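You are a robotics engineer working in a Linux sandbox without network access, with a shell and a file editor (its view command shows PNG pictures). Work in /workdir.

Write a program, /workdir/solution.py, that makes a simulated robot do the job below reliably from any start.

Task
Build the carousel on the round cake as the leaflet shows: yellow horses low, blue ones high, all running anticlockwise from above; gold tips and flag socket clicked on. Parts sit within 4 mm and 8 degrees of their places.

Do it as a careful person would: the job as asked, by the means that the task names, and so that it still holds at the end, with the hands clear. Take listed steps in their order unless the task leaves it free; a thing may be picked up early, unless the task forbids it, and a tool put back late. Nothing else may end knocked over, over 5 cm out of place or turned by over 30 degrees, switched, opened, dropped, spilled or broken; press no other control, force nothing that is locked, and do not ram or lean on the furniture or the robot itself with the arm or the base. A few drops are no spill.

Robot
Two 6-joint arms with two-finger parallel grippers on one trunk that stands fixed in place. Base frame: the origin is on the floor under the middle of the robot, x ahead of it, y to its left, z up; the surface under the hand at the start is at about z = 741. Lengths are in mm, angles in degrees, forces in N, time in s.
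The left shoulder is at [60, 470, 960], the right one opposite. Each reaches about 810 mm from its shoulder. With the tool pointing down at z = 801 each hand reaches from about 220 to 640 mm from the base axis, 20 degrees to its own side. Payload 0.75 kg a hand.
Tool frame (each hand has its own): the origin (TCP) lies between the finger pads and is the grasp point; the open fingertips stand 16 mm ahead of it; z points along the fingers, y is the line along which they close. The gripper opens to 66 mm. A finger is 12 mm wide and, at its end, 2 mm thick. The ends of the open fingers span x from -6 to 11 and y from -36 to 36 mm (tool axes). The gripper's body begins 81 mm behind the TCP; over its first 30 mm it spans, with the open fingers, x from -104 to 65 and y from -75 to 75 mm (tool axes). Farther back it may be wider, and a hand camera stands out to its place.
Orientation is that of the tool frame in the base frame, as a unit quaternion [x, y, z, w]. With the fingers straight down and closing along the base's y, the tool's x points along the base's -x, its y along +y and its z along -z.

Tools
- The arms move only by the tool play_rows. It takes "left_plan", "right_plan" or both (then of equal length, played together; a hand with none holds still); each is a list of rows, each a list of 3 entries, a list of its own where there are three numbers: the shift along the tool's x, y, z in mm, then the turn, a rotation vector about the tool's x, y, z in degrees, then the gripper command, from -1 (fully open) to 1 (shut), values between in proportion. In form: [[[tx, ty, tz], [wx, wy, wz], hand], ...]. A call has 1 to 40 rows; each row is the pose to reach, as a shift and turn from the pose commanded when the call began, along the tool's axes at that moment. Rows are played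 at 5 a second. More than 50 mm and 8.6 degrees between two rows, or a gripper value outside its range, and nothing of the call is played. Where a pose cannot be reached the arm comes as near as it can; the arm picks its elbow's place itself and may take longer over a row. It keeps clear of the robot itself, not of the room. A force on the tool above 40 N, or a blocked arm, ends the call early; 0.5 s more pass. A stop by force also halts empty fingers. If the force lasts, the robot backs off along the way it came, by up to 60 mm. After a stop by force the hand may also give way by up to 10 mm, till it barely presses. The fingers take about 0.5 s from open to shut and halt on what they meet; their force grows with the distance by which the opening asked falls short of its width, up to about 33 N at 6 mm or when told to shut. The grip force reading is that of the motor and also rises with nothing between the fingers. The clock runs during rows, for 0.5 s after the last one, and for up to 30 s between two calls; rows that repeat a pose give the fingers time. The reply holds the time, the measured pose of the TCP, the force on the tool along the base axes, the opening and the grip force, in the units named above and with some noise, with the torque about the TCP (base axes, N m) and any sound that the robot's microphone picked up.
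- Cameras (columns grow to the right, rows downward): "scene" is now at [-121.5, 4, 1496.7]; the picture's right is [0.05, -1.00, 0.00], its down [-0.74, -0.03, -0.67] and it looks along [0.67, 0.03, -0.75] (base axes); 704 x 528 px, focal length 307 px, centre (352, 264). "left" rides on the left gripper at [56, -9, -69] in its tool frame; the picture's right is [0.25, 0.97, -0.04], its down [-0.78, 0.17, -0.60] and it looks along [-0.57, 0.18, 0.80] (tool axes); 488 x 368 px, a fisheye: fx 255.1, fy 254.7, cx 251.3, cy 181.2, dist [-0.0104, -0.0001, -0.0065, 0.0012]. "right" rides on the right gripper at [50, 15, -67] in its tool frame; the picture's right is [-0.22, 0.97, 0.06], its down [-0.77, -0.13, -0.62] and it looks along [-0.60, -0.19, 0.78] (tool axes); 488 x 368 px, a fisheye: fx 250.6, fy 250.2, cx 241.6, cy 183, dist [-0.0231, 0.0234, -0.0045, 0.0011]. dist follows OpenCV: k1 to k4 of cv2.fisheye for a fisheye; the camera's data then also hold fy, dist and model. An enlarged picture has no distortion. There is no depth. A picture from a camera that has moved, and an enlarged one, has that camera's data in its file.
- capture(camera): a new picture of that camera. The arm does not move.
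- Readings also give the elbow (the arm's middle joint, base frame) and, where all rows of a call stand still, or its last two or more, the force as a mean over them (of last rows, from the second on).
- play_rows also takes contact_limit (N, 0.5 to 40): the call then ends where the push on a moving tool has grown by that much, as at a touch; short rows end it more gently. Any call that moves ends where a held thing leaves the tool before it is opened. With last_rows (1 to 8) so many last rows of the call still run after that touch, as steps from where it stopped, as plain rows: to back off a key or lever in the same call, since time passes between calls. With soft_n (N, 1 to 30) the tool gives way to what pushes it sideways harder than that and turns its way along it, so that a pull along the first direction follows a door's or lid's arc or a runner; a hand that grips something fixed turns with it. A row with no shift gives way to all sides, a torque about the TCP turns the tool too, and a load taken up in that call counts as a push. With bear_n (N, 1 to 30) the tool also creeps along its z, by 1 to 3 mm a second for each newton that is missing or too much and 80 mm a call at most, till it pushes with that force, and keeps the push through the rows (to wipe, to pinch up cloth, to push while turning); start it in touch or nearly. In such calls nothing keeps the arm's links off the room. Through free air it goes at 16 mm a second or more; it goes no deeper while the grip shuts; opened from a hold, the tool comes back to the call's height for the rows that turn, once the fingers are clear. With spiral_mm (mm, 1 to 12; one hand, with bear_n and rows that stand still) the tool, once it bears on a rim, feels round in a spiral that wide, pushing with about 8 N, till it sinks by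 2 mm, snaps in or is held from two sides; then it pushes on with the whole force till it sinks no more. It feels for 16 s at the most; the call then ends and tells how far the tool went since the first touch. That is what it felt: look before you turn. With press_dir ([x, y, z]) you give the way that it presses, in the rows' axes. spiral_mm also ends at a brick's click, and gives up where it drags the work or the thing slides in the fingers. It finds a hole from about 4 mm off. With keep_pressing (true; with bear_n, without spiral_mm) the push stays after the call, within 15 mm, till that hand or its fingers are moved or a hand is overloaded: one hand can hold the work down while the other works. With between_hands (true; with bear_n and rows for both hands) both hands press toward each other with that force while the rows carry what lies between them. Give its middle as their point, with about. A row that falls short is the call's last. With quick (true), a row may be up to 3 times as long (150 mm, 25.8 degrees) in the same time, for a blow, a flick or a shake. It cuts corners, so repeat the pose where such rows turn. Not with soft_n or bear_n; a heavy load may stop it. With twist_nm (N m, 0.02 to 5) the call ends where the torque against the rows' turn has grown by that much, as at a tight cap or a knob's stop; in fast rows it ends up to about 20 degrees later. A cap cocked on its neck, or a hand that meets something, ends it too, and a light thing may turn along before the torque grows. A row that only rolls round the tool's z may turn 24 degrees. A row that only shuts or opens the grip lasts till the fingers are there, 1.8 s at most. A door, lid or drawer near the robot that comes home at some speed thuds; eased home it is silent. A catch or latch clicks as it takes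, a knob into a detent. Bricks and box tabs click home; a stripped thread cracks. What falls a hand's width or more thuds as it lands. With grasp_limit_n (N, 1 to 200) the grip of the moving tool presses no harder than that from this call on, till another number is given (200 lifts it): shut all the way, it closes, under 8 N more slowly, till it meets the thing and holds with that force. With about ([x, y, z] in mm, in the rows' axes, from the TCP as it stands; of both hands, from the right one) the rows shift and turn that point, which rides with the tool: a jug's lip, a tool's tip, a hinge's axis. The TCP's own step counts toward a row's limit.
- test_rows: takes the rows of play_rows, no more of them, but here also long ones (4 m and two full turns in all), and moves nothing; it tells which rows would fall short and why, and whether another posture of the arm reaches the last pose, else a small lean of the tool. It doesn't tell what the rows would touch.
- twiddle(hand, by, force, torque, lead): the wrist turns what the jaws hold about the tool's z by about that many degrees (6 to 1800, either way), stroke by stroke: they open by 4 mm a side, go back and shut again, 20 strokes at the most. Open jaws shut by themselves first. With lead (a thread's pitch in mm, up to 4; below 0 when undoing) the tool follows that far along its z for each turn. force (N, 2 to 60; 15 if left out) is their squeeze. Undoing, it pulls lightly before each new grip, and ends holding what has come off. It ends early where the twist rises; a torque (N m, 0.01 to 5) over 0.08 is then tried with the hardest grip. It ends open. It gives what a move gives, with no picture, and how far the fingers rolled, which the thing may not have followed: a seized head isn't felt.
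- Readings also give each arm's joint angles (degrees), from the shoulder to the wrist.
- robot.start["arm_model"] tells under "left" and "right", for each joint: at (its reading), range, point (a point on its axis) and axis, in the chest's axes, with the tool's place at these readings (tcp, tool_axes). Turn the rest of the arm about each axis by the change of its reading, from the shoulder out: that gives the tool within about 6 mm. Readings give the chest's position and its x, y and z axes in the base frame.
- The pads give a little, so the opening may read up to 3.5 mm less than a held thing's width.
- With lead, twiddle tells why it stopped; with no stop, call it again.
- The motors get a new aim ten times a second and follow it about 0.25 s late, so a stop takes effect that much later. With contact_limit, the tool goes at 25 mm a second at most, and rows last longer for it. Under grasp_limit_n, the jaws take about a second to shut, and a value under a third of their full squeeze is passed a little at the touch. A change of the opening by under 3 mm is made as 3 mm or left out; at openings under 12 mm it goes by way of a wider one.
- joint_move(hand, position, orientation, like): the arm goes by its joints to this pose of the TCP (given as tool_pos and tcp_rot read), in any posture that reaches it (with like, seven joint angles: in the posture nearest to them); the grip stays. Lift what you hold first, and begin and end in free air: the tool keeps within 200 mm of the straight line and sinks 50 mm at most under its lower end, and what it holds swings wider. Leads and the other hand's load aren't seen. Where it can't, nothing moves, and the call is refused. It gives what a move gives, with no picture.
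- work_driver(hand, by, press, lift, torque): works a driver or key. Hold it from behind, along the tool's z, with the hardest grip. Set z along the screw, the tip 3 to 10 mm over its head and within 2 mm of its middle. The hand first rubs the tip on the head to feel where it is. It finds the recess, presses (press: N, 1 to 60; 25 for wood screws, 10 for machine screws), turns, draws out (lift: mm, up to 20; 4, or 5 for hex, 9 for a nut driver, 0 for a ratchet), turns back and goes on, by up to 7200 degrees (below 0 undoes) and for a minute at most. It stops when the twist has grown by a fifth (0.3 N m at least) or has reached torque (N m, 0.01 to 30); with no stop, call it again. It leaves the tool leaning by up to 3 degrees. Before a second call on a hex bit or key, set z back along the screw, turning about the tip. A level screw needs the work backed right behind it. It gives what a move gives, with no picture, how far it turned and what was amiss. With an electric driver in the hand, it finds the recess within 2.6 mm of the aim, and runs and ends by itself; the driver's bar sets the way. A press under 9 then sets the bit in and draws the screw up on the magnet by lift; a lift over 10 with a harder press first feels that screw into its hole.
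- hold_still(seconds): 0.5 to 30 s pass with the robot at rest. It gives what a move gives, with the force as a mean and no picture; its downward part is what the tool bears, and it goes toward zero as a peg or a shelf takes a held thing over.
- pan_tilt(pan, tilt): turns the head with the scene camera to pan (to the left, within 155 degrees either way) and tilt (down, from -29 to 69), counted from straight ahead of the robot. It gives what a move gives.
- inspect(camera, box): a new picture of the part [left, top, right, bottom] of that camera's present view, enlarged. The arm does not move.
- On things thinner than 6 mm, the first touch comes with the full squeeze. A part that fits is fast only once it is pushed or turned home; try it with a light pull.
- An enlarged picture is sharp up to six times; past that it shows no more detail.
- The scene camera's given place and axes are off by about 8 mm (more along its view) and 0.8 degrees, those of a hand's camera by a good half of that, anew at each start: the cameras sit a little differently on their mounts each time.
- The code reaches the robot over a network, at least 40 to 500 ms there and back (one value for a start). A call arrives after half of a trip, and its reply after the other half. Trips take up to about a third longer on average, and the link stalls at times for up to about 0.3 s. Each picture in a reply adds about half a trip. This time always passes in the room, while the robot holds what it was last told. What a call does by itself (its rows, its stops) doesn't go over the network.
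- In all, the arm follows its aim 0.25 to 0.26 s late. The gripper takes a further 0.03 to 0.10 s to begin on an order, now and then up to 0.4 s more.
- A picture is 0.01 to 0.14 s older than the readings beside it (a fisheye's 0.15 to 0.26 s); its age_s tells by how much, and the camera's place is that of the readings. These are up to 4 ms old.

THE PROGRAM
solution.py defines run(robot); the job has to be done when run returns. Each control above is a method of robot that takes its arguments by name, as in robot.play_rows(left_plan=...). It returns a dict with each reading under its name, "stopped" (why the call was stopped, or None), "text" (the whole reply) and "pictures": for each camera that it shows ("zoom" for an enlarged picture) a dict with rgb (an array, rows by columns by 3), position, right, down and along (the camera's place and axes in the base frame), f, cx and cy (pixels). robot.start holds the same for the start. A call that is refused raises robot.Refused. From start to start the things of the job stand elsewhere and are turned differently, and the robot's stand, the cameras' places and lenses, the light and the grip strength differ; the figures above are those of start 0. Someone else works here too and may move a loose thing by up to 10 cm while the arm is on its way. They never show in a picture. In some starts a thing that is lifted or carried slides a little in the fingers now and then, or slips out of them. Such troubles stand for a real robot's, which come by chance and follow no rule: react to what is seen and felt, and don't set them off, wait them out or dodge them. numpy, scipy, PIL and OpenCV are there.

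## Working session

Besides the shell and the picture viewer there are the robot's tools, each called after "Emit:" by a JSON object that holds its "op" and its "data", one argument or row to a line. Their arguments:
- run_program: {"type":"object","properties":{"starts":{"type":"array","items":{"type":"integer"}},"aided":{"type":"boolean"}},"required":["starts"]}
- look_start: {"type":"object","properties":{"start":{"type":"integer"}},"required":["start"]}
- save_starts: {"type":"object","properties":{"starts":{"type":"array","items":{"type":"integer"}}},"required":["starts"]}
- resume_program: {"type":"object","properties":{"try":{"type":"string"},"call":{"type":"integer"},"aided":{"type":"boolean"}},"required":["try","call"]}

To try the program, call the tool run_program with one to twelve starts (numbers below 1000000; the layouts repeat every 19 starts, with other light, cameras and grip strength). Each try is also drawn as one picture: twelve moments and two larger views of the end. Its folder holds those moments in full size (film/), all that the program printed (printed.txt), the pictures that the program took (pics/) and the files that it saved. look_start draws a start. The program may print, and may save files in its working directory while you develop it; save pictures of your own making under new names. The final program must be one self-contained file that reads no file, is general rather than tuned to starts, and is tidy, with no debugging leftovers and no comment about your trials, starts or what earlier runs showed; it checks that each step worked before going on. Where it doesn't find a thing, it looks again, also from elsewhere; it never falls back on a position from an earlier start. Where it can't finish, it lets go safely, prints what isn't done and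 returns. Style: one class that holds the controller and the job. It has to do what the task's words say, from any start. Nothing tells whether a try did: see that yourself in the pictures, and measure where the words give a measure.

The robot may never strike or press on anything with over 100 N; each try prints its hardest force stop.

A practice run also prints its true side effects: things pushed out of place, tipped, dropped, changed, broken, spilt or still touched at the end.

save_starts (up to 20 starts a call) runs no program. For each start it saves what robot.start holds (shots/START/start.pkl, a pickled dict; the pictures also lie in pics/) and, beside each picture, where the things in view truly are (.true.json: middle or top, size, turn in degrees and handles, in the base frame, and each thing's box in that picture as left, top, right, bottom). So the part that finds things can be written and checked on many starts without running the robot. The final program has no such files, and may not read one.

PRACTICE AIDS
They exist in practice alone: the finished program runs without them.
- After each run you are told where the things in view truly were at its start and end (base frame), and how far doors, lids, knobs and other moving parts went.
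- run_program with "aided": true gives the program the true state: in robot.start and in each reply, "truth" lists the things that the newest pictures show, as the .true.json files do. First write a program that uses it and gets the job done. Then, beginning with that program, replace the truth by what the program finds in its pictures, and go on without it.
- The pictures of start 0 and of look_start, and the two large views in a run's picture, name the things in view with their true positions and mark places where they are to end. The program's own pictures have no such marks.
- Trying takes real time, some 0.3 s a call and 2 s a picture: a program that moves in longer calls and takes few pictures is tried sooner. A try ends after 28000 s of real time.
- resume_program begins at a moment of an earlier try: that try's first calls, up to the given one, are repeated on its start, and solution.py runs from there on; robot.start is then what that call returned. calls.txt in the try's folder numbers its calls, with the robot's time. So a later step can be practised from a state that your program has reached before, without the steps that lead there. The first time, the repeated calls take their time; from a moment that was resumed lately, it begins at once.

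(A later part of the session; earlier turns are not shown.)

```bash
cd /workdir; cat src/m_ctl.py src/n_travel.py
```

```text
class Carousel:
    """The controller of both arms, and the job."""

    def __init__(self, robot):
        self.robot = robot
        self.arms = [Record(hand=hand, flaws=np.zeros(len(FLAW_SPREAD)), trim=np.zeros(6), friction=0.9 * FRICTION,
                            bias=np.zeros(6), grip=-1.0, held=None, grasp=None, hold=None) for hand in HANDS]
        self.lenses = dict(robot.start["pictures"])
        self.balance = dict.fromkeys(self.lenses, 1.0)
        self.scale, self.clicked = 1.02, False
        self.take_readings(robot.start)
        for arm in self.arms:
            arm.mount = inv(arm.T) @ camera_pose(self.lenses[arm.hand])

    # ------------------------------------------------------------ moving

    def take_readings(self, reply):
        """Notes where the arms are; the joint angles are sharpened with the reading of the tool's pose."""
        self.reply = reply
        self.clicked |= any(sound in str(reply.get("heard")) for sound in ("snap", "click"))
        weights = np.repeat([1 / 0.3, 1 / 0.07], 3)
        for arm in self.arms:
            q = np.delete(reply[f"{arm.hand}_joint angles"], 2) * JOINT_SIGN[arm.hand]
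            T = pose(Rotation.from_quat(reply[f"{arm.hand}_tcp_rot"]).as_matrix(), reply[f"{arm.hand}_tool_pos"])
            J = jacobian(arm.hand, q) * weights[:, None]
            arm.q = q + np.linalg.solve(J.T @ J + np.eye(6) / 0.035 ** 2, J.T @ (weights * difference(T, tool_pose(arm.hand, q))))
            arm.T = nudged(true_pose(arm.hand, arm.q, arm.flaws), arm.bias)
            arm.opening = reply[f"{arm.hand}_grip_width"]
            if arm.held:
                arm.held.T = arm.T @ arm.grasp

    @staticmethod
    def reading_for(arm, T):
        """The joint readings at which the tool truly has the pose T."""
        q = joints_for(arm.hand, T) - arm.flaws[:6]
        for _ in range(3):
            J = jacobian(arm.hand, q)
            q = q + np.linalg.solve(J.T @ J + 0.002 * np.eye(6), J.T @ difference(T, true_pose(arm.hand, q, arm.flaws)))
        return q

    def play(self, arm, commands, **options):
        """Plays joint commands as rows, dividing the long ones."""
        path = [arm.command]
        for command in commands:
            lengths = [(jacobian(arm.hand, q) @ (command - path[-1])).reshape(2, 3) for q in np.linspace(path[-1], command, 5)]
            path.extend(np.linspace(path[-1], command, int((norm(lengths, axis=2) / [36, 6.5]).max()) + 2)[1:])
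        for first in range(1, len(path), 40):
            batch = path[first:first + 40]
            back = inv(tool_pose(arm.hand, arm.command))
            steps = [difference(back @ tool_pose(arm.hand, q), np.eye(4)) for q in batch]
            rows = [[step[:3].tolist(), step[3:].tolist(), arm.grip] for step in steps]
            self.take_readings(self.robot.play_rows(**{f"{arm.hand}_plan": rows}, **options))
            arm.command = arm.q if self.reply["stopped"] else batch[-1]
            if arm.held and arm.opening < 1:
                lost, arm.held = arm.held, None
                self.parts = without(self.parts, lost)
                raise RuntimeError(f"the {lost.kind} slipped out of the fingers")
            require(not self.reply["stopped"], self.reply["stopped"])

    @staticmethod
    def command_for(arm, q, direction):
        """The command that brings the joints to q against their sag and their friction."""
        return q - sag(arm.hand, q) + arm.trim + arm.friction * direction

    def glide(self, arm, postures):
        """Runs through the postures without stopping."""
        commands = [self.command_for(arm, goal, np.clip((goal - q) / 0.1, -1, 1)) for q, goal in zip([arm.q, *postures], postures)]
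        self.play(arm, commands + 2 * commands[-1:])

    def step(self, arm, T, learn=True, stride=6.0):
        """A straight move to the pose T. What is left over teaches the controller the joints' sag and friction."""
        way = difference(T, arm.T)
        count = max(2, int(max(norm(way[:3]) / stride, norm(way[3:]) / 3)) + 1)
        postures = [arm.q] + [self.reading_for(arm, nudged(nudged(arm.T, way * k / count), -arm.bias)) for k in range(1, count + 1)]
        commands = []
        for k, q in enumerate(postures[1:]):
            direction = np.clip((q - postures[max(k - 5, 0)]) / [0.05, 0.08, 0.14, 0.14, 0.14, 0.2], -1, 1)
            commands.append(self.command_for(arm, q, direction))
        self.play(arm, commands + 2 * commands[-1:])
        if learn:
            short = np.clip(postures[-1] - arm.q, -0.5, 0.5)
            arm.trim = np.clip(arm.trim + 0.2 * short, -0.6, 0.6)
            arm.friction = np.clip(arm.friction + 0.08 * short * direction, 0.5 * FRICTION, 1.5 * FRICTION)

    def press(self, arm):
        """Pushes straight down, harder and harder until something clicks, and lets up again."""
        start, J, across = arm.q, jacobian(arm.hand, arm.q)[:3], np.zeros(2)
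        for force in range(6, 34, 3):
            if self.clicked or norm(self.reply[f"{arm.hand}_contact_force"]) > 35:
                break
            across = np.clip(across - 0.8 * J[:2] @ (arm.q - start), -5, 5)
            command = start - sag(arm.hand, start) + np.degrees([*across, -force] @ J) / 1000 / STIFFNESS
            self.play(arm, [(arm.command + command) / 2] + [command] * 3)
        self.play(arm, np.linspace(arm.command, arm.q - sag(arm.hand, arm.q), 5))

    def park(self, arm):
        T = tool_pose(arm.hand, PARKED)
        self.take_readings(self.robot.joint_move(
            hand=arm.hand, position=T[:3, 3].tolist(), orientation=Rotation.from_matrix(T[:3, :3]).as_quat().tolist(),
            like=np.insert(PARKED * JOINT_SIGN[arm.hand], 2, 0).tolist()))
        arm.command = PARKED

    def open_to(self, arm, opening, **options):
        before, arm.grip = arm.grip, float(np.clip(1 - opening / 33, -1, 1))
        if arm.grip != before:
            self.play(arm, [arm.command] * 4, **options)

    # ------------------------------------------------------------ cameras

    def camera(self, arm):
        return arm.T @ arm.mount if arm else self.scene_camera

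    def shoot(self, arm, points, border):
        """An enlarged view of the points and so many mm around them, by an arm's camera or (None) the head's."""
        name, T = arm.hand if arm else "scene", self.camera(arm)
        lens = self.lenses[name]
        X = apply(inv(T), np.reshape(points, (-1, 3)))
        off_axis = np.arctan2(norm(X[:, :2], axis=1), X[:, 2])
        X, off_axis = X[off_axis < 1], off_axis[off_axis < 1]
        if len(X) == 0:
            return None
        pixels = [lens["cx"], lens["cy"]] + lens["f"] * unit(X[:, :2]) * (off_axis if arm else np.tan(off_axis))[:, None]
        pad = lens["f"] * border / norm(X, axis=1, keepdims=True)
        size, aspect = np.array(lens["rgb"].shape[1::-1]), np.array([1, 1] if arm else [4 / 3, 1])
        low, high = np.clip([(pixels - pad).min(0), (pixels + pad).max(0)], 0, size)
        half = aspect * np.clip(((high - low) / aspect).max(), size[0] / aspect[0] / 6, size[1] - 2) / 2
        middle = np.clip((low + high) / 2, half + 0.5, size - half - 0.5)
        picture = self.robot.inspect(camera=name, box=np.r_[middle - half, middle + half].tolist())["pictures"]["zoom"]
        return make_view(picture, T, self.balance[name])

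    def observe(self, eyes, bodies, freedoms, points, border):
        """Fits the bodies to new pictures of the points, and learns from them where the hands are.

        Gives the quality of each body's outline in each picture."""
        views = [self.shoot(eye, points, border) for eye in eyes]
        hands = [self.hand_body(arm) for arm in self.arms]
        freedoms = freedoms + [freedom([view], view.T, 0.8, 0) for eye, view in zip(eyes, views) if view and not eye]
        for arm, hand in zip(self.arms, hands):
            riders = [arm.held] + [view for eye, view in zip(eyes, views) if eye is arm]
            freedoms.append(freedom([hand, *filter(None, riders)], arm.T, 1.0, 0.25))
        pairs = [(view, body) for body in bodies for view in views if view]
        traces, _ = fit_outlines(pairs, freedoms, [self.cake, *self.boards, *self.pegs, *self.parts, *hands])
        for arm, hand in zip(self.arms, hands):
            arm.T, arm.bias = hand.T, difference(hand.T, true_pose(arm.hand, arm.q, arm.flaws))
            if arm.held:
                arm.grasp = inv(arm.T) @ arm.held.T
        qualities = iter(trace.quality for trace in traces)
        return np.array([[next(qualities) if view else 0.0 for view in views] for _ in bodies])

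    @staticmethod
    def looking(arm, target, azimuth, dip, distance, roll=0):
        """The tool pose from which the hand's camera sees the target clear of the fingers."""
        along = circle(np.cos(np.radians(dip)), -np.sin(np.radians(dip)), azimuth)
        axes = frame(along, -UP) @ turn("z", roll) @ frame([-0.35, 0, 0.94], [1, 0, 0]).T
        return shift(*target - distance * along) @ axes @ shift(*-arm.mount[:3, 3])

    # ------------------------------------------------------------ calibration

    def search_cake(self):
        """Tries the greenest spots on the table until one shows the cake's holes."""
        wide = make_view(self.robot.capture(camera="scene")["pictures"]["scene"], self.scene_camera)
        places = patch(330, 6) + [520, 0, 812]
        green = -band_mean(sample(wide.tones[..., 0], project(wide, places)), -6, 95, 6)
        peaks = green == ndimage.maximum_filter(green, 21)
        for place in places[peaks][np.argsort(-green[peaks])][:4]:
            for border in (150, 190):
                sight = sight_cake(self.shoot(None, place - 10 * UP, border), shift(*place), self.scale)
                if sight:
                    return sight
        return None

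    def set_balance(self, name, sight):
        """White balance from the mint of the cake's top."""
        top = apply(sight.cake, circle(np.array([[30], [45], [78]]), 0.0, np.arange(0, 360, 6)))
        tones = np.median(sample(sight.view.tones, project(sight.view, top)), (0, 1))
        self.balance[name] = self.balance[name] * np.exp([-0.26 - tones[0], 0, -0.02 - tones[1]])

    def find_fingers(self, arm):
        """Fits the camera's place on the hand to the outline of the fingers."""
        given, pairs = arm.mount, []
        for opening in (40, 12, 66):
            self.open_to(arm, opening)
            view = self.shoot(arm, apply(arm.T, [(2, -opening / 2, 8), (2, opening / 2, 8)]), 16 if pairs else 24)
            view.T = arm.mount
            pairs.append((view, Record(T=np.eye(4), pieces=finger_shape(arm.opening))))
            free = freedom([view for view, _ in pairs], arm.mount, 4 if len(pairs) == 1 else 1, 0.15)
            traces, _ = fit_outlines(pairs, [free], [])
            arm.mount = view.T
        if np.mean([trace.quality for trace in traces]) > 0.6:
            return True
        arm.mount = given
        return False

    def solve_calibration(self, sights):
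        """Finds the cake's pose and size, the head camera's pose and the arms' flaws that explain all sights."""
        count = len(FLAW_SPREAD)
        spread = np.r_[50, 50, 50, 10, 0.025, 6, 6, 6, 0.6, 0.6, 0.6, FLAW_SPREAD, FLAW_SPREAD]
        rough = shift(*sights[0].cake[:3, 3]) @ turn("z", bearing(sights[0].cake[:, 0]))

        def unpack(x):
            x = x * spread
            return (nudged(rough, np.r_[x[:3], 0, 0, x[3]]), 1.02 + x[4], nudged(sights[0].view.T, x[5:11]),
                    dict(zip(HANDS, x[11:].reshape(2, count))))

        def misfit(sight, state, play=0):
            cake, scale, head, flaws = state
            arm = sight.arm
            T = true_pose(arm.hand, sight.q + play, flaws[arm.hand]) @ arm.mount if arm else head
            return (project(sight.view, apply(cake, sight.points * scale), T) - sight.pixels).ravel()

        def misfits(x):
            state = unpack(x)
            return np.concatenate([W @ misfit(sight, state) for W, sight in zip(whiteners, sights)] + [x])

        first, whiteners = unpack(np.zeros(len(spread))), []
        for sight in sights:
            J = np.array([misfit(sight, first, play) - misfit(sight, first) for play in np.diag(JOINT_PLAY)])
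            whiteners.append(inv(np.linalg.cholesky(J.T @ J + 0.13 ** 2 * np.eye(J.shape[1]))))
        self.cake.T, self.scale, self.scene_camera, flaws = unpack(
            least_squares(misfits, np.zeros(len(spread)), loss="soft_l1", f_scale=3, ftol=1e-4).x)
        for arm in self.arms:
            arm.flaws = flaws[arm.hand]
        self.take_readings(self.reply)

    def calibrate(self):
        """Looks at the cake with the head and, from many postures, with each hand."""
        for arm in self.arms:
            self.park(arm)
        for pan, tilt in ((0, 50), (6, 46), (-6, 54)):
            self.robot.pan_tilt(pan=pan, tilt=tilt)
            self.scene_camera = camera_pose(self.robot.capture(camera="scene")["pictures"]["scene"])
            sights = [self.search_cake()]
            if sights[0]:
                break
        else:
            raise RuntimeError("the cake was not found")
        sights[0].arm = None
        self.set_balance("scene", sights[0])
        self.cake = Record(T=shift(*sights[0].cake[:3, 3]) @ turn("z", bearing(sights[0].cake[:, 0])))
        middle = self.cake.T[:3, 3]
        for arm, side in zip(self.arms, (-1, 1)):
            fingers_found, before = False, len(sights)
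            for swing, dip, distance, roll in CALIBRATION_VIEWS:
                T = self.looking(arm, middle, bearing(middle - SHOULDER[arm.hand]) + side * swing, dip, distance, side * roll)
                q = joints_for(arm.hand, T)
                if joint_room(q) < 0:
                    continue
                self.glide(arm, [q])
                fingers_found = fingers_found or self.find_fingers(arm)
                sight = sight_cake(self.shoot(arm, middle - 20 * UP, 145), self.cake.T, self.scale)
                if sight:
                    sight.arm, sight.q = arm, arm.q
                    sights.append(sight)
            if not fingers_found or len(sights) < before + 4:
                raise RuntimeError(f"the {arm.hand} camera could not be calibrated")
            self.set_balance(arm.hand, sights[before])
            self.glide(arm, [PARKED])
        self.solve_calibration(sights)

    # ------------------------------------------------------------ travelling

    def hand_body(self, arm):
        return Record(T=arm.T, pieces=finger_shape(arm.opening) + arm.palm)

    def finger_points(self, opening):
        one = self.finger_skin + [0, opening / 2, 0]
        return np.r_[one, one * [1, -1, 1]]

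    def other(self, arm):
        return self.arms[arm is self.arms[0]]

    def space(self, left_out=(), for_fingers=False):
        """The maps of free space, leaving out what is held and the given parts. Fingers may come close to the ground."""
        things = without(self.parts + self.pegs, *left_out, *(arm.held for arm in self.arms))
        if for_fingers:
            return np.maximum(with_margins(height_map(things, 0)), self.ground[..., None])
        return with_margins(height_map(things, self.ground))

    def arm_points(self, arm, q):
        _, elbow, wrist, _ = links(arm.hand, q)
        return np.r_[apply(true_pose(arm.hand, q, arm.flaws), self.moving_points(arm)[::13]), np.linspace(elbow[:3, 3], wrist[:3, 3], 10)]

    def gap_between_arms(self, arm, q, other_q):
        return cdist(self.arm_points(arm, q), self.arm_points(self.other(arm), other_q)).min()

    def moving_points(self, arm):
        """The skin of the hand and of what it holds, in the tool's frame."""
        points = np.r_[arm.palm_skin, self.finger_points(arm.opening)]
        return np.r_[points, apply(arm.grasp, self.skins[arm.held.kind])] if arm.held else points

    def route(self, arm, goal):
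        """Postures that lead to the goal: up as far as needed, across, and down."""
        maps, points, other = self.space(), self.moving_points(arm), self.other(arm).q
        least_gap = min(ARM_GAP, self.gap_between_arms(arm, arm.q, other)) - 8

        def room(q):
            return clearance(maps, apply(true_pose(arm.hand, q, arm.flaws), points))

        def apart(q):
            return self.gap_between_arms(arm, q, other) > least_gap

        def ladder(q):
            rungs, T = [q], tool_pose(arm.hand, q)
            for height in range(20, 300, 20):
                rung = np.clip(joints_for(arm.hand, shift(z=height) @ T), np.minimum(JOINT_LOW, q), np.maximum(JOINT_HIGH, q))
                if abs(rung - rungs[-1]).max() > 30 or room(rung) < min(room(q), 6) or not apart(rung):
                    break
                rungs.append(rung)
            return rungs

        up, down = ladder(arm.q), ladder(goal)
        choices = sorted(product(range(len(up)), range(len(down))), key=sum)
        for margin, by_way_of in product((13.5, 9), ([], [PARKED])):
            for i, j in choices:
                corners = [up[i], *by_way_of, down[j]]
                way = np.concatenate([np.linspace(a, b, int(max(abs(b - a) / [1.2, 1.2, 1.5, 4, 4, 6])) + 2)
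                                      for a, b in zip(corners, corners[1:])])
                if all(room(q) >= margin for q in [*corners, *way[::6], *way]) and all(map(apart, [goal, *way[::2]])):
                    return up[1:i + 1] + by_way_of + down[j::-1]
        return None

    def travel(self, arm, goal):
        arm.bias = np.zeros(6)
        way = self.route(arm, goal)
        require(way, f"the {arm.hand} arm found no free way")
        self.glide(arm, way)
        require(abs(arm.q - goal).max() < 4, f"the {arm.hand} arm did not arrive")

    def withdraw(self, arm):
        """Lifts the hand straight up until it is clear of everything."""
        maps, points = self.space(), apply(arm.T, self.moving_points(arm))
        rise = 0
        while clearance(maps, points + rise * UP) < 9 and joint_room(joints_for(arm.hand, shift(z=rise + 5) @ arm.T)) > -3:
            rise += 5
        if rise:
            self.step(arm, shift(z=rise) @ arm.T, learn=False, stride=8)

    def clear_hands(self):
        """Takes both arms out of the work and out of the head's view."""
        for arm in self.arms:
            self.withdraw(arm)
        for arm in sorted(self.arms, key=lambda arm: self.route(arm, PARKED) is None):
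            if arm.command is not PARKED:
                way = self.route(arm, PARKED)
                require(way, f"the {arm.hand} arm found no way back")
                arm.bias = np.zeros(6)
                self.glide(arm, way)
                self.park(arm)

    def build_models(self):
        self.shapes = {kind: resized(pieces, self.scale) for kind, pieces in SHAPES.items()}
        self.skins = {kind: skin(pieces, 4) for kind, pieces in self.shapes.items()}
        self.middles = {kind: (points.min(0) + points.max(0)) / 2 for kind, points in self.skins.items()}
        self.holds = {kind: holds_of(kind, self.scale) for kind in KIT}
        self.finger_skin = skin(finger_shape(0)[1:], 5)
        for arm in self.arms:
            arm.palm = palm_shape(arm.mount)
            arm.palm_skin = skin(arm.palm, 8)
        self.cake.pieces = resized(CAKE_SHAPE, self.scale)
        self.table = self.cake.T[2, 3] - CAKE_HEIGHT * self.scale
        self.parts = []
```

```bash
cd /workdir; cat src/o_survey.py src/p_plan.py
```

```text
    # ------------------------------------------------------------ finding the loose parts

    def new_part(self, kind, T, mouth=None):
        """A loose part; mouth is that of the hole which it stands in."""
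        return Record(kind=kind, pieces=self.shapes[kind], T=T, mouth=mouth, seated=False)

    def middle(self, part):
        return apply(part.T, self.middles[part.kind])

    def looseness(self, part):
        """How a loose part may be off: it leans in its hole, or it is shifted on its floor."""
        upright = abs(part.T[2, 2]) > 0.9
        yaw = 1 if part.kind == "canopy" else 0 if upright and is_round(part.kind) else 15 if part.kind == "flag" else 5
        if part.mouth is not None:
            return freedom([part], part.mouth, (1.2, 1.2, 0.4), (2.5, 2.5, yaw))
        return freedom([part], shift(*self.middle(part)), (1.5, 1.5, 0.2), (0, 0, yaw))

    def floor_at(self, place):
        return self.floor[tuple(cells_of(place))]

    def find_boards(self):
        """Finds the two wooden boards and enters them, with their pegs, in the map of the ground."""
        level = self.table + BOARD_HEIGHT * self.scale
        wide = make_view(self.robot.capture(camera="scene")["pictures"]["scene"], self.scene_camera, self.balance["scene"])
        self.boards, self.pegs = [], []
        for side, peg_places in zip((1, -1), BOARD_PEGS):
            places = patch(400, 4) + [470, self.cake.T[1, 3] + 320 * side, level]
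            tones = sample(wide.tones, project(wide, places))
            wood = np.maximum(share_of("wood", tones), share_of("pink", tones))
            guesses = []
            for yaw in range(-48, 50, 3):
                beyond = (abs(apply(turn("z", -yaw), patch(210, 4))[..., :2]) - BOARD_SHAPE[0].points[:, :2].max(0) * self.scale).max(2)
                response = cv2.filter2D(wood, -1, np.float32(beyond < 0) * 2 - (beyond < 20))[45:-45, 45:-45]
                guesses.append((response.max(), yaw, places[45:-45, 45:-45].reshape(-1, 3)[response.argmax()]))
            _, yaw, place = max(guesses, key=lambda guess: guess[0])
            board = Record(T=shift(*place) @ turn("z", yaw), pieces=resized(BOARD_SHAPE, self.scale))
            view = self.shoot(None, apply(board.T, board.pieces[0].points), 30)
            traces, _ = fit_outlines([(view, board)], [freedom([board], board.T, (8, 8, 0.1), (0, 0, 2.5))], [self.cake])
            if traces[0].quality < 0.4:
                raise RuntimeError("a board with parts was not found")
            self.boards.append(board)
            self.pegs += [Record(T=board.T @ shift(x * self.scale, y * self.scale), pieces=[lathe("wood", (2.3, 0), (2.3, height))])
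                          for x, y, height in peg_places]
        self.floor = height_map(self.boards, self.table)
        self.ground = height_map([Record(T=np.eye(4), pieces=STAND_SHAPE), self.cake], self.floor)

    def holes(self):
        """For every hole in the boards, the kind of part that it is for and the pose of its mouth."""
        return [(kind, board.T @ shift(x * self.scale, y * self.scale))
                for board, holes in zip(self.boards, BOARD_HOLES) for kind, x, y in holes]

    def rests(self, kind, lying, yaw_step):
        """The ways in which a part may rest on a floor at height zero."""
        if kind in (("canopy",) if lying else ("pole", "column", "flag")):
            return []
        sides = [0] if not lying else [90] if is_round(kind) else [90, -90]
        turns = [turn("z", yaw) @ turn("x", side) for yaw in range(0, 1 if is_round(kind) and not lying else 360, yaw_step) for side in sides]
        return [shift(z=-apply(T, self.skins[kind])[:, 2].min()) @ T for T in turns]

    def turn_canopy(self, view, canopy):
        """Turns the canopy's model so that its four holes lie on the dark spots, and its x axis on a white stripe."""
        def tones_at(radius, z, angles):
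            return sample(view.tones, project(view, apply(canopy.T, circle(radius, z, angles) * self.scale)))

        brightness = np.median(tones_at(POLE_CIRCLE, CANOPY_DISC, np.arange(360).reshape(4, 90))[..., 2], 0)
        yaw = np.argmin(ndimage.uniform_filter1d(brightness, 7, mode="wrap"))
        pinkness = share_of("pink", tones_at(36, 13.0, yaw + np.arange(0, 360, 30).reshape(6, 2))).mean(0)
        canopy.T = canopy.T @ turn("z", yaw + 90 * np.argmin(pinkness))

    def spot_in_hole(self, view, kind, mouth):
        best = None
        for yaw in range(0, 1 if is_round(kind) else 360, 45):
            part = self.new_part(kind, mouth @ shift(z=-BOARD_HOLE_DEPTH * self.scale) @ turn("z", yaw), mouth)
            part.quality = fit_outlines([(view, part)], [self.looseness(part)], self.boards + self.parts)[0][0].quality
            if part.quality > (best.quality if best else 0.55):
                best = part
        return best

    def guesses(self, view, kind, lying, anywhere):
        """Rough poses for a kind of part, one for each blot of its colour that no known thing explains."""
        colour = next((piece.colour for piece in self.shapes[kind] if piece.colour in HUES), "pink")
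        share = np.float32(np.max([share_of(c, view.tones) for c in {colour, NEIGHBOUR_HUES.get(colour, colour)}], 0))
        if HUES[colour][0] < -45:
            wood = np.minimum(cv2.medianBlur(np.uint8(share * 255), 101) / np.float32(255), 0.55)
            share = np.clip((share - wood) / (1 - wood), 0, 1)
        for known in self.parts:
            share *= 1 - cv2.dilate(silhouette(view, known, lambda piece: 1), np.ones((3, 3), np.uint8))
        _, _, stats, centres = cv2.connectedComponentsWithStats(np.uint8(cv2.blur(share, (5, 5)) > 0.4))
        for (*_, width, height, area), centre in sorted(zip(stats[1:], centres[1:]), key=lambda blot: -blot[0][4])[:8]:
            if area < 40:
                break
            floor = self.floor_at(on_level(view, centre, self.boards[0].T[2, 3] + 10))
            options = []
            for rest in self.rests(kind, lying, 4 if kind in ("pole", "column") else 10):
                offset = apply(rest, self.middles[kind])
                part = self.new_part(kind, shift(*on_level(view, centre, floor + offset[2]) - offset) @ rest)
                part.likeness, moved = best_overlay(view, share, part, colour, int(max(width, height) / 2) + 4)
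                part.T = shift(*on_level(view, centre + moved, floor + offset[2]) - offset) @ rest
                options.append(part)
            part = max(options, key=lambda option: option.likeness)
            if part.likeness > 0.4 and (anywhere or floor > self.table + 5):
                if kind in LOOKALIKES:
                    hue = np.median(bearing(view.tones[silhouette(view, part, lambda piece: 1) > 0].T))
                    part.likeness -= 0.06 * np.clip((HUES[colour][0] - hue) * (1 if colour == "orange" else -1), 0, 15)
                yield part

    def spot(self, views, kind, lying, wanted, anywhere=False):
        """Enters the best guesses whose outlines are borne out, as many as are wanted."""
        guesses = [(part, view) for view in views for part in self.guesses(view, kind, lying, anywhere)]
        for part, view in sorted(guesses, key=lambda guess: -guess[0].likeness)[:wanted + 3]:
            for _ in range(1 + (kind == "canopy")):
                if kind == "canopy":
                    self.turn_canopy(view, part)
                part.quality = fit_outlines([(view, part)], [self.looseness(part)], [self.cake, *self.parts])[0][0].quality
            if wanted and part.quality > 0.55 and all(norm(self.middle(part) - self.middle(known)) > 8 for known in self.parts):
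                self.parts.append(part)
                wanted -= 1

    def follow_cake(self):
        """Looks whether the cake has been shifted; what stands on it and the seats go along."""
        view = self.shoot(None, self.cake.T[:3, 3] + 20 * UP, 150)
        points, pixels = find_marks(view, self.cake.T, self.scale)
        require(len(points) >= 5, "the cake is not where it was")

        def moved(step):
            return nudged(self.cake.T, np.r_[step[:2], 0, 0, 0, step[2]])

        step = least_squares(lambda s: 3 * (project(view, apply(moved(s), points * self.scale)) - pixels).ravel(), np.zeros(3), loss="soft_l1").x
        motion = moved(step) @ inv(self.cake.T)
        riders = [seat.part for seat in self.seats if seat.part] + [seat.guide.part for seat in self.seats[:5]]
        for thing in [self.cake, *self.seats, *riders]:
            thing.T = motion @ thing.T
        self.ground = height_map([Record(T=np.eye(4), pieces=STAND_SHAPE), self.cake], self.floor)

    def missing(self, kind):
        return KIT[kind] - sum(part.kind == kind for part in self.parts)

    def survey(self, needed):
        """Checks that the loose parts are where they were, and looks for those that are missing."""
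        self.follow_cake()
        views = [self.shoot(None, apply(board.T, np.r_[board.pieces[0].points, [(110, 0, 130)]]), 20) for board in self.boards]
        for part in [part for part in self.parts if not part.seated]:
            points = apply(part.T, self.skins[part.kind])
            view = next((view for view in views if in_picture(view, project(view, points)).all()), None) or self.shoot(None, points, 60)
            if fit_outlines([(view, part)], [self.looseness(part)], [self.cake, *self.boards, *self.parts])[0][0].quality < 0.45:
                self.parts = without(self.parts, part)
        for kind, mouth in self.holes():
            if self.missing(kind) and all(norm((part.T - mouth)[:2, 3]) > 8 for part in self.parts):
                self.parts += filter(None, [self.spot_in_hole(views[kind != "pole"], kind, mouth)])
        for kind in KIT:
            if self.missing(kind) and self.rests(kind, False, 90):
                self.spot(views, kind, False, self.missing(kind))

    # ------------------------------------------------------------ planning

    def height(self, kind):
        return 2 * self.middles[kind][2]

    def list_seats(self):
        """The places of all parts in the leaflet's order; each rests on or in the guide."""
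        def seat(kind, guide, T, z, entry):
            return Record(kind=kind, guide=guide, T=T @ shift(z=z), entry=entry - z, part=None)

        def hole(T, *pieces):
            return Record(part=Record(T=T, pieces=resized(pieces, self.scale)))

        centre = self.cake.T
        spots = [centre @ turn("z", 90 * k) @ shift(POLE_CIRCLE * self.scale) @ turn("z", 90) for k in range(4)]
        spots.sort(key=lambda T: -norm(T[:3, 3] - SHOULDER["left"]))
        # The flag points 45 degrees clockwise of a blue horse; either pair may be blue, so it is laid toward the right arm.
        toward = [pose(T[:3, :3], centre[:3, 3]) @ turn("z", -90) for T in spots]
        first = max((0, 1), key=lambda k: abs((toward[k] @ turn("z", -45))[:3, 0] @ (centre[:3, 3] - SHOULDER["right"])))
        blue, to_blue = (first, 3 - first), toward[first]
        pole_top = self.height("pole") - HOLE_DEPTH * self.scale
        pin_top = self.height("column") - HOLE_DEPTH * self.scale
        level = CANOPY_LEVEL * self.scale
        column = seat("column", hole(centre, bore(7.95, 0)), centre, -HOLE_DEPTH * self.scale, 0)
        poles = [seat("pole", hole(T, bore(3.15, 0), bore(5.8, 0, "white")), T, -HOLE_DEPTH * self.scale, 0) for T in spots]
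        spacers = [seat("tall spacer" if k in blue else "short spacer", poles[k], spots[k], 0, pole_top) for k in range(4)]
        horses = [seat("blue horse" if k in blue else "yellow horse", poles[k], spots[k], self.height(spacers[k].kind), pole_top)
                  for k in sorted(range(4), key=blue.count)]
        canopy = seat("canopy", column, to_blue, level, pin_top)
        tips = [seat("tip", pole, T, pole_top - TIP_DEPTH * self.scale, pole_top) for pole, T in zip(poles, spots)]
        socket = seat("socket", column, centre, level + self.height("canopy"), pin_top)
        top = level + self.height("canopy") + self.height("socket")
        flag = seat("flag", socket, to_blue @ turn("z", -45), top - FLAG_DEPTH * self.scale, top)
        self.seats = [column, *poles, *spacers, *horses, canopy, *tips, socket, flag]

    def ease(self, arm, T, hold, site):
        """The cost of having the open hand at the pose T: the less room, the more."""
        room = joint_room(joints_for(arm.hand, T)) if T[2, 2] < -0.1 and abs(T[2, 1]) < 0.3 else -1
        if room < 0:
            return np.inf
        palm = clearance(site.maps.palm, apply(T, arm.palm_skin))
        if palm < 4.5:
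            return np.inf
        fingers = clearance(site.maps.fingers, apply(T, np.r_[self.finger_points(hold.width), self.finger_points(hold.width + 10)]))
        room = min(room, joint_room(joints_for(arm.hand, shift(z=site.rise) @ T)))
        if fingers < 1.5 or room < 0:
            return np.inf
        return 5 / fingers + 12 / palm + 10 / (room + 3)

    def maps(self, *touched):
        return Record(palm=self.space(), fingers=self.space(touched, True))

    def site_of_part(self, part, maps=None):
        """A site is where a hand takes or leaves a part: in any of the poses, coming down from so far above."""
        return Record(poses=alike_poses(part.kind, part.T), rise=HOVER, drops=(0,), maps=maps or self.maps(part),
                      mark=self.middle(part), blind_cost=4)

    def site_of_seat(self, seat):
        """What slides freely into its seat may be let go early; what is pressed has to be seen well."""
        poses = alike_poses(seat.kind, seat.T) + [seat.T @ turn("z", 180)] * (seat.kind == "flag")
        drops = np.arange(0, seat.entry - 12, 6) if seat.kind.split()[-1] in ("pole", "spacer", "horse") else (0,)
        return Record(poses=poses, rise=seat.entry + 15, drops=drops, maps=self.maps(seat.guide.part),
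                      mark=self.top_of(seat.guide.part), blind_cost=20 if seat.kind in CLICKED else 7)

    def is_blind(self, arm, T, site):
        """Whether something hides the site's mark from the hand's camera, on the way down to the pose T."""
        eye = (shift(z=site.rise - 15) @ T @ arm.mount)[:3, 3]
        return clearance(site.maps.fingers, np.linspace(site.mark, eye, 30)[6:]) < 3

    def best_reach(self, arm, hold, site):
        """The cheapest of a site's poses for this hold: its cost, the pose, and how far above it the hand has to stop."""
        best = Record(arm=arm, hold=hold, cost=np.inf)
        for T in site.poses:
            if self.ease(arm, shift(z=site.drops[-1]) @ T @ hold.T, hold, site) < best.cost:
                for drop in site.drops:
                    if drop / 10 > best.cost:
                        break
                    cost = self.ease(arm, shift(z=drop) @ T @ hold.T, hold, site) + drop / 10
                    blind = cost < best.cost and self.is_blind(arm, T @ hold.T, site)
                    if cost + blind * site.blind_cost < best.cost:
                        best.cost, best.T, best.drop, best.blind = cost + blind * site.blind_cost, T, drop, blind
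        best.cost += hold.cost / 2
        return best

    def reaches(self, kind, site):
        """For each arm and each hold, the best way to reach a part at the site."""
        return [self.best_reach(arm, hold, site) for arm in self.arms for hold in self.holds[kind]]

    def costs(self, kind, sites):
        return np.array([[reach.cost for reach in self.reaches(kind, site)] for site in sites])

    def free_spots(self, part):
        """Roomy level spots on the boards and on the table between them, rather those that both arms reach."""
        heights = height_map(without(self.parts, part) + self.pegs, self.ground)
        corners = np.concatenate([cells_of(apply(board.T, board.pieces[0].points)) for board in self.boards])
        between = cv2.fillConvexPoly(np.zeros(MAP_SIZE, np.uint8), cv2.convexHull(np.int32(corners[:, ::-1])), 1)
        level = (heights < self.floor + 0.5) & (ndimage.morphological_gradient(heights, 3) < 0.5)
        room = ndimage.distance_transform_edt(level) * CELL * between
        places = np.moveaxis(np.indices(MAP_SIZE), 0, -1) * CELL + MAP_CORNER
        far = np.max([norm(places - shoulder[:2], axis=2) for shoulder in SHOULDER.values()], 0)
        merit = (np.minimum(room, 25 if is_round(part.kind) else 45) + 60 - far / 25) * (room > 14)
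        spots = []
        while len(spots) < 8 and merit.max() > 0:
            cell = np.unravel_index(merit.argmax(), merit.shape)
            spots.append(np.r_[places[cell], self.floor[cell]])
            merit[norm(places - places[cell], axis=2) < 70] = 0
        return spots

    def stages(self, part, at_seat):
        """Sites at which a part can be put down for another hold, each with the cost of the way on to the seat.

        at_seat holds each hold's cost at the seat; the same with such stops on the way is given too."""
        maps, sites = self.maps(part), []
        for spot, rest in product(self.free_spots(part), self.rests(part.kind, False, 20) + self.rests(part.kind, True, 30)):
            T = shift(*spot - apply(rest, self.middles[part.kind]) * [1, 1, 0]) @ rest
            points = apply(T, self.skins[part.kind]) + 0.5 * UP
            under = self.ground[tuple(cells_of(points + 4 * unit(points - spot)).T)]
            if np.ptp(under) < 1 and clearance(maps.fingers, points) >= 6:
                sites.append(self.site_of_part(self.new_part(part.kind, T), maps))
        if not sites:
            return [], at_seat
        costs, onward = self.costs(part.kind, sites), at_seat
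        for _ in range(3):
            from_sites = (costs + onward).min(1) + 10
            onward = np.minimum(at_seat, (costs + from_sites[:, None]).min(0))
        for site, cost in zip(sites, from_sites):
            site.onward = cost
        return sites, onward

    def choose(self, seat):
        """The loose part for a seat and the way to take it, such that its fellows suit the other seats."""
        parts = [part for part in self.parts if part.kind == seat.kind and not part.seated]
        require(parts, f"no {seat.kind} was found")
        seats = [other for other in self.seats if other.kind == seat.kind and not other.part][:len(parts)]
        takes = [self.reaches(seat.kind, self.site_of_part(part)) for part in parts]
        at_parts = np.array([[reach.cost for reach in row] for row in takes])
        at_seats = self.costs(seat.kind, map(self.site_of_seat, seats))
        k = linear_sum_assignment(np.minimum((at_seats[:, None] + at_parts).min(2), 60))[1][0]
        totals = at_parts[k] + at_seats[0]
        if totals.min() > 20:
            k = k if at_parts[k].min() < np.inf else at_parts.min(1).argmin()
            totals = at_parts[k] + self.stages(parts[k], at_seats[0])[1]
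        require(totals.min() < np.inf, f"no hand can bring the {seat.kind} to its place")
        return parts[k], takes[k][totals.argmin()]

    def lookout(self, arm, target, radius, tool_poses=()):
        """The posture from which a hand sees round the target best, past the other hand at these poses."""
        worker, maps = self.other(arm), self.space()
        worker_postures = [joints_for(worker.hand, T) for T in tool_poses] + [worker.q]
        blockers = [part for part in self.parts if part is not worker.held and norm((part.T[:3, 3] - target)[:2]) > radius + 4]
        blockers += [Record(T=T, pieces=self.hand_body(worker).pieces) for T in tool_poses[:1]]
        points = target + np.concatenate([circle(radius, z, range(0, 360, 60)) for z in (-4, 2, 8)])
        options = []
        for swing, dip, distance in product(range(-60, 61, 15), (12, 22, 32, 44), radius + np.array([150, 190, 240, 300])):
            azimuth = bearing(target - SHOULDER[arm.hand]) + swing
            T = self.looking(arm, target, azimuth, dip, distance)
            q = joints_for(arm.hand, T)
            if joint_room(q) > 2:
                cost = abs(swing) / 150 + abs(dip - 22) / 40 + distance / 150
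                cost += sum(4 * np.cos(np.radians(azimuth - bearing(target - (W @ worker.mount)[:3, 3]))) ** 4 for W in tool_poses[:1])
                options.append(Record(cost=cost, T=T, q=q))
        best = Record(cost=np.inf, q=None)
        for option in sorted(options, key=lambda option: option.cost):
            if (option.cost < best.cost and clearance(maps, apply(option.T, np.r_[arm.palm_skin, self.finger_points(66)])) > 10
                    and all(self.gap_between_arms(arm, option.q, q) > ARM_GAP for q in worker_postures)):
                option.cost += 8 * hidden((option.T @ arm.mount)[:3, 3], points, blockers).mean()
                best = min(best, option, key=lambda choice: choice.cost)
        require(best.q is not None, f"the {arm.hand} hand found no place to look from")
        return best.q
```

```bash
cd /workdir; cat src/q_work.py src/z_run.py
```

```text
    # ------------------------------------------------------------ taking a part and putting it down

    def settle(self, arm, T):
        for _ in range(4):
            self.step(arm, T)
            if norm(difference(T, arm.T)[:3] * [1, 1, 0.8]) < 1.2:
                break

    def carry_to(self, arm, T, **options):
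        self.step(arm, T @ inv(arm.grasp), **options)

    def in_hand(self, arm, slack):
        """How the held part may be off between the pads."""
        return freedom([arm.held], arm.T @ PAD, (1.2 * slack, 0.4, 1.2 * slack), (1.2, 2.5 * slack, 1.2))

    def look_at_part(self, arm, part):
        quality = self.observe([arm], [part], [self.looseness(part)], apply(part.T, self.skins[part.kind]), 10)[0, 0]
        if quality < 0.5:
            self.parts = without(self.parts, part)
            raise RuntimeError(f"the {part.kind} is not where it was seen")

    def look_in_hand(self, arm):
        part, grasp = arm.held, arm.grasp
        for slack in (1, 3):
            if self.observe([arm], [part], [self.in_hand(arm, slack)], apply(part.T, self.skins[part.kind]), 8 * slack)[0, 0] > 0.5:
                return
            arm.grasp, part.T = grasp, arm.T @ grasp

    def take(self, part, reach):
        """Picks the part up and sees how it sits in the hand."""
        arm, hold, part.T = reach.arm, reach.hold, reach.T
        self.open_to(arm, max(50, hold.width + 10))
        self.travel(arm, self.reading_for(arm, shift(z=HOVER) @ part.T @ hold.T))
        self.look_at_part(arm, part)
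        self.open_to(arm, hold.width + 10)
        self.step(arm, shift(z=25) @ part.T @ hold.T)
        self.step(arm, shift(z=6) @ part.T @ hold.T)
        self.look_at_part(arm, part)
        self.settle(arm, part.T @ hold.T)
        self.open_to(arm, 0, grasp_limit_n=SQUEEZE.get(part.kind, 22))
        if arm.opening < 1 or abs(arm.opening + 1.6 - hold.width) > 3:
            self.open_to(arm, hold.width + 10)
            raise RuntimeError(f"the fingers did not close on the {part.kind}")
        arm.held, arm.hold, arm.grasp, part.mouth = part, hold, inv(arm.T) @ part.T, None
        arm.grasp[1, 3] -= (arm.grasp @ hold.T @ PAD)[1, 3]
        self.step(arm, shift(z=HOVER) @ arm.T, learn=False)
        self.look_in_hand(arm)

    def let_go(self, arm):
        arm.held = None
        self.open_to(arm, arm.hold.width + 10)
        self.withdraw(arm)

    def put_down(self, arm, T):
        """Sets the held part down on a free spot."""
        part = arm.held
        self.travel(arm, self.reading_for(arm, shift(z=30) @ T @ inv(arm.grasp)))
        self.look_in_hand(arm)
        self.carry_to(arm, shift(z=8) @ T)
        self.carry_to(arm, shift(z=-1.5) @ T, learn=False, stride=3)
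        part.T = shift(*(part.T - T)[:2, 3]) @ T
        self.let_go(arm)

    # ------------------------------------------------------------ fitting a part

    def top_of(self, part):
        return apply(part.T, UP * max(piece.points[:, 2].max() for piece in part.pieces))

    def sway(self, guide):
        """How a guide may be off: what stands in the cake leans a little."""
        lean = 1.0 if self.top_of(guide)[2] > self.cake.T[2, 3] + 20 else 0.2
        return freedom([guide], shift(*guide.T[:2, 3], self.cake.T[2, 3] - 15), 0.4, (lean, lean, 0))

    def look_at_joint(self, seat, reach):
        """Measures the held part and its guide. Gives the part's foot as seen from the guide's top."""
        arm, part, guide = reach.arm, reach.arm.held, seat.guide.part
        eyes = [arm, self.other(arm)] + [None] * (reach.blind or seat.kind in ("column", "pole", "canopy"))
        for slack in (1, 3):
            points = np.r_[[self.top_of(guide) - 10 * UP], apply(part.T, self.skins[part.kind][self.skins[part.kind][:, 2] < 55])]
            self.qualities = self.observe(eyes, [part, guide], [self.in_hand(arm, slack), self.sway(guide)], points, 10 * slack)
            if self.qualities[0].max() > 0.5 and (self.qualities[1].max() > 0.5 or part.T[2, 3] < self.top_of(guide)[2]):
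                return part.T[:3, 3] - self.top_of(guide)
        raise RuntimeError(f"the {part.kind} could not be made out over its place")

    def over(self, seat, reach, gap):
        """The pose of the held part with its foot so far above its guide's top: upright, as far as the arm allows."""
        arm, upright = reach.arm, pose(reach.T[:3, :3], self.top_of(seat.guide.part) + gap * UP)
        as_planned = difference(upright @ arm.hold.T, upright @ inv(arm.grasp)) * [0, 0, 0, 1, 1, 1]
        leaning = [nudged(upright, as_planned * share) for share in np.linspace(0, 1, 5)]
        return next((T for T in leaning if joint_room(joints_for(arm.hand, T @ inv(arm.grasp))) > 0), leaning[-1])

    def align(self, seat, reach):
        for tolerance in (0.7, 0.7, 0.7, 0.8, 0.8, 0.9, 1.0, 1.1, 1.2, 1.3):
            offset = self.look_at_joint(seat, reach)
            if norm(offset[:2]) < tolerance and offset[2] < 7:
                return
            self.carry_to(reach.arm, self.over(seat, reach, 4))
        raise RuntimeError(f"the {seat.kind} could not be lined up")

    def engage(self, seat, reach):
        """Lines the part up with its guide and lowers it until it has entered. A tight fit only has to be centred."""
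        for _ in range(4):
            self.align(seat, reach)
            self.carry_to(reach.arm, self.over(seat, reach, -6.5), learn=False, stride=3)
            offset = self.look_at_joint(seat, reach)
            if norm(offset[:2]) < 2 and offset[2] < -3.2 or seat.kind in CLICKED and (norm(offset[:2]) < 1.3 or self.clicked):
                return
            self.carry_to(reach.arm, self.over(seat, reach, 8), learn=False)
        raise RuntimeError(f"the {seat.kind} would not go in")

    def lower(self, arm, start, end):
        """Slides the held part down its guide, a stretch at a time, as long as it follows."""
        for share in np.linspace(0, 1, int((start - end)[2, 3] / 25) + 2)[1:]:
            goal = nudged(start, difference(end, start) * share)
            self.carry_to(arm, goal, learn=False, stride=4)
            require((arm.held.T - goal)[2, 3] < 8, f"the {arm.held.kind} stuck on its way down")

    def thread_canopy(self, seat, reach):
        """Brings the canopy's holes over the tops of the poles, however these lean, and lowers it on to them."""
        arm, tops = reach.arm, np.array([self.top_of(other.part) for other in self.seats if other.kind == "pole"])
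        level = pose(reach.T[:3, :3], [*reach.T[:2, 3], tops[:, 2].mean()])

        def placed(x):
            return nudged(level, np.r_[x[:2], 0, 0, 0, x[2]])

        best = least_squares(lambda x: np.r_[cdist(tops, apply(placed(x), RINGS * self.scale)).min(1) ** 2, x[:2]], np.zeros(3)).x
        self.lower(arm, arm.held.T, shift(z=8) @ placed(best))
        for change in [(0, 0, 0), (0, 0, 1.5), (0, 0, -1.5), *circle(1.5, 0, range(0, 360, 90))]:
            goal = placed(best + change)
            self.look_at_joint(seat, reach)
            self.settle(arm, shift(z=4) @ goal @ inv(arm.grasp))
            self.carry_to(arm, shift(z=-8) @ goal, learn=False, stride=3)
            self.look_at_joint(seat, reach)
            if (arm.held.T - level)[2, 3] < -4:
                return shift(z=-8) @ goal
            self.carry_to(arm, shift(z=8) @ goal, learn=False)
        raise RuntimeError("the canopy would not go on to the poles")

    def fit(self, seat, reach):
        """Brings the held part to its seat while the other hand watches."""
        arm, watcher, part = reach.arm, self.other(reach.arm), reach.arm.held
        end = shift(z=reach.drop + 1) @ reach.T
        stops = [T @ inv(arm.grasp) for T in (self.over(seat, reach, 4), self.over(seat, reach, 50), end)]
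        mark = self.top_of(seat.guide.part)
        post = self.lookout(watcher, mark - 50 * UP, 70, stops) if seat.kind == "canopy" else self.lookout(watcher, mark, 8, stops)
        self.open_to(watcher, 66)
        self.travel(watcher, post)
        self.travel(arm, self.reading_for(arm, self.over(seat, reach, 15) @ inv(arm.grasp)))
        self.clicked = False
        self.engage(seat, reach)
        if seat.kind in CLICKED:
            self.press(arm)
        else:
            self.lower(arm, self.thread_canopy(seat, reach) if seat.kind == "canopy" else self.over(seat, reach, -6.5), end)
        part.T = reach.T
        self.let_go(arm)
        self.check_seat(seat, part)

    def play_in_seat(self, part):
        pivot = shift(*part.T[:2, 3], max(part.T[2, 3], self.cake.T[2, 3] - 15))
        return freedom([part], pivot, (0.8, 0.8, 2), (1.5, 1.5, 2 if part.kind == "canopy" else 0 if is_round(part.kind) else 8))

    def check_seat(self, seat, part):
        """Looks whether the part sits where it should."""
        wanted = part.T
        self.qualities = self.observe(self.arms, [part], [self.play_in_seat(part)], apply(part.T, self.skins[part.kind]), 10)
        self.error = difference(part.T, wanted)
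        part.seated, seat.part, seat.T = True, part, wanted

    def review(self):
        """Looks at all that stands on the cake, with the head and the free hands."""
        parts = [seat.part for seat in self.seats if seat.part]
        points = np.concatenate([apply(part.T, self.skins[part.kind]) for part in parts])
        eyes = [arm for arm in self.arms if not arm.held]
        for arm in eyes:
            self.open_to(arm, 66)
            self.travel(arm, self.lookout(arm, self.cake.T[:3, 3] + 40 * UP, 110))
        self.qualities = self.observe([*eyes, None], parts, [self.play_in_seat(part) for part in parts], points, 5)
        self.clear_hands()

    # ------------------------------------------------------------ the job

    def advance(self, seat):
        """Takes a part and fits it, or puts it down where it can be taken in a better way."""
        self.clear_hands()
        if seat.kind == "canopy":
            self.review()
        if not any(arm.held for arm in self.arms):
            self.survey(seat.kind)
            self.take(*self.choose(seat))
        arm = next(arm for arm in self.arms if arm.held)
        site = self.site_of_seat(seat)
        reach = self.best_reach(arm, arm.hold, site)
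        if reach.cost < np.inf:
            self.fit(seat, reach)
        else:
            sites, _ = self.stages(arm.held, self.costs(seat.kind, [site])[0])
            site = min(sites, key=lambda site: self.best_reach(arm, arm.hold, site).cost + site.onward)
            self.put_down(arm, self.best_reach(arm, arm.hold, site).T)

    def fill(self, seat):
        for _ in range(6):
            try:
                self.advance(seat)
            except (RuntimeError, self.robot.Refused) as trouble:
                print(f"{seat.kind}: {trouble}; trying again")
            if seat.part:
                return
        raise RuntimeError(f"the {seat.kind} could not be fitted")

    def prepare(self):
        self.calibrate()
        self.build_models()
        self.find_boards()
        self.list_seats()

    def build(self):
        self.prepare()
        for seat in self.seats:
            self.fill(seat)
        self.clear_hands()

def run(robot):
    Carousel(robot).build()
```

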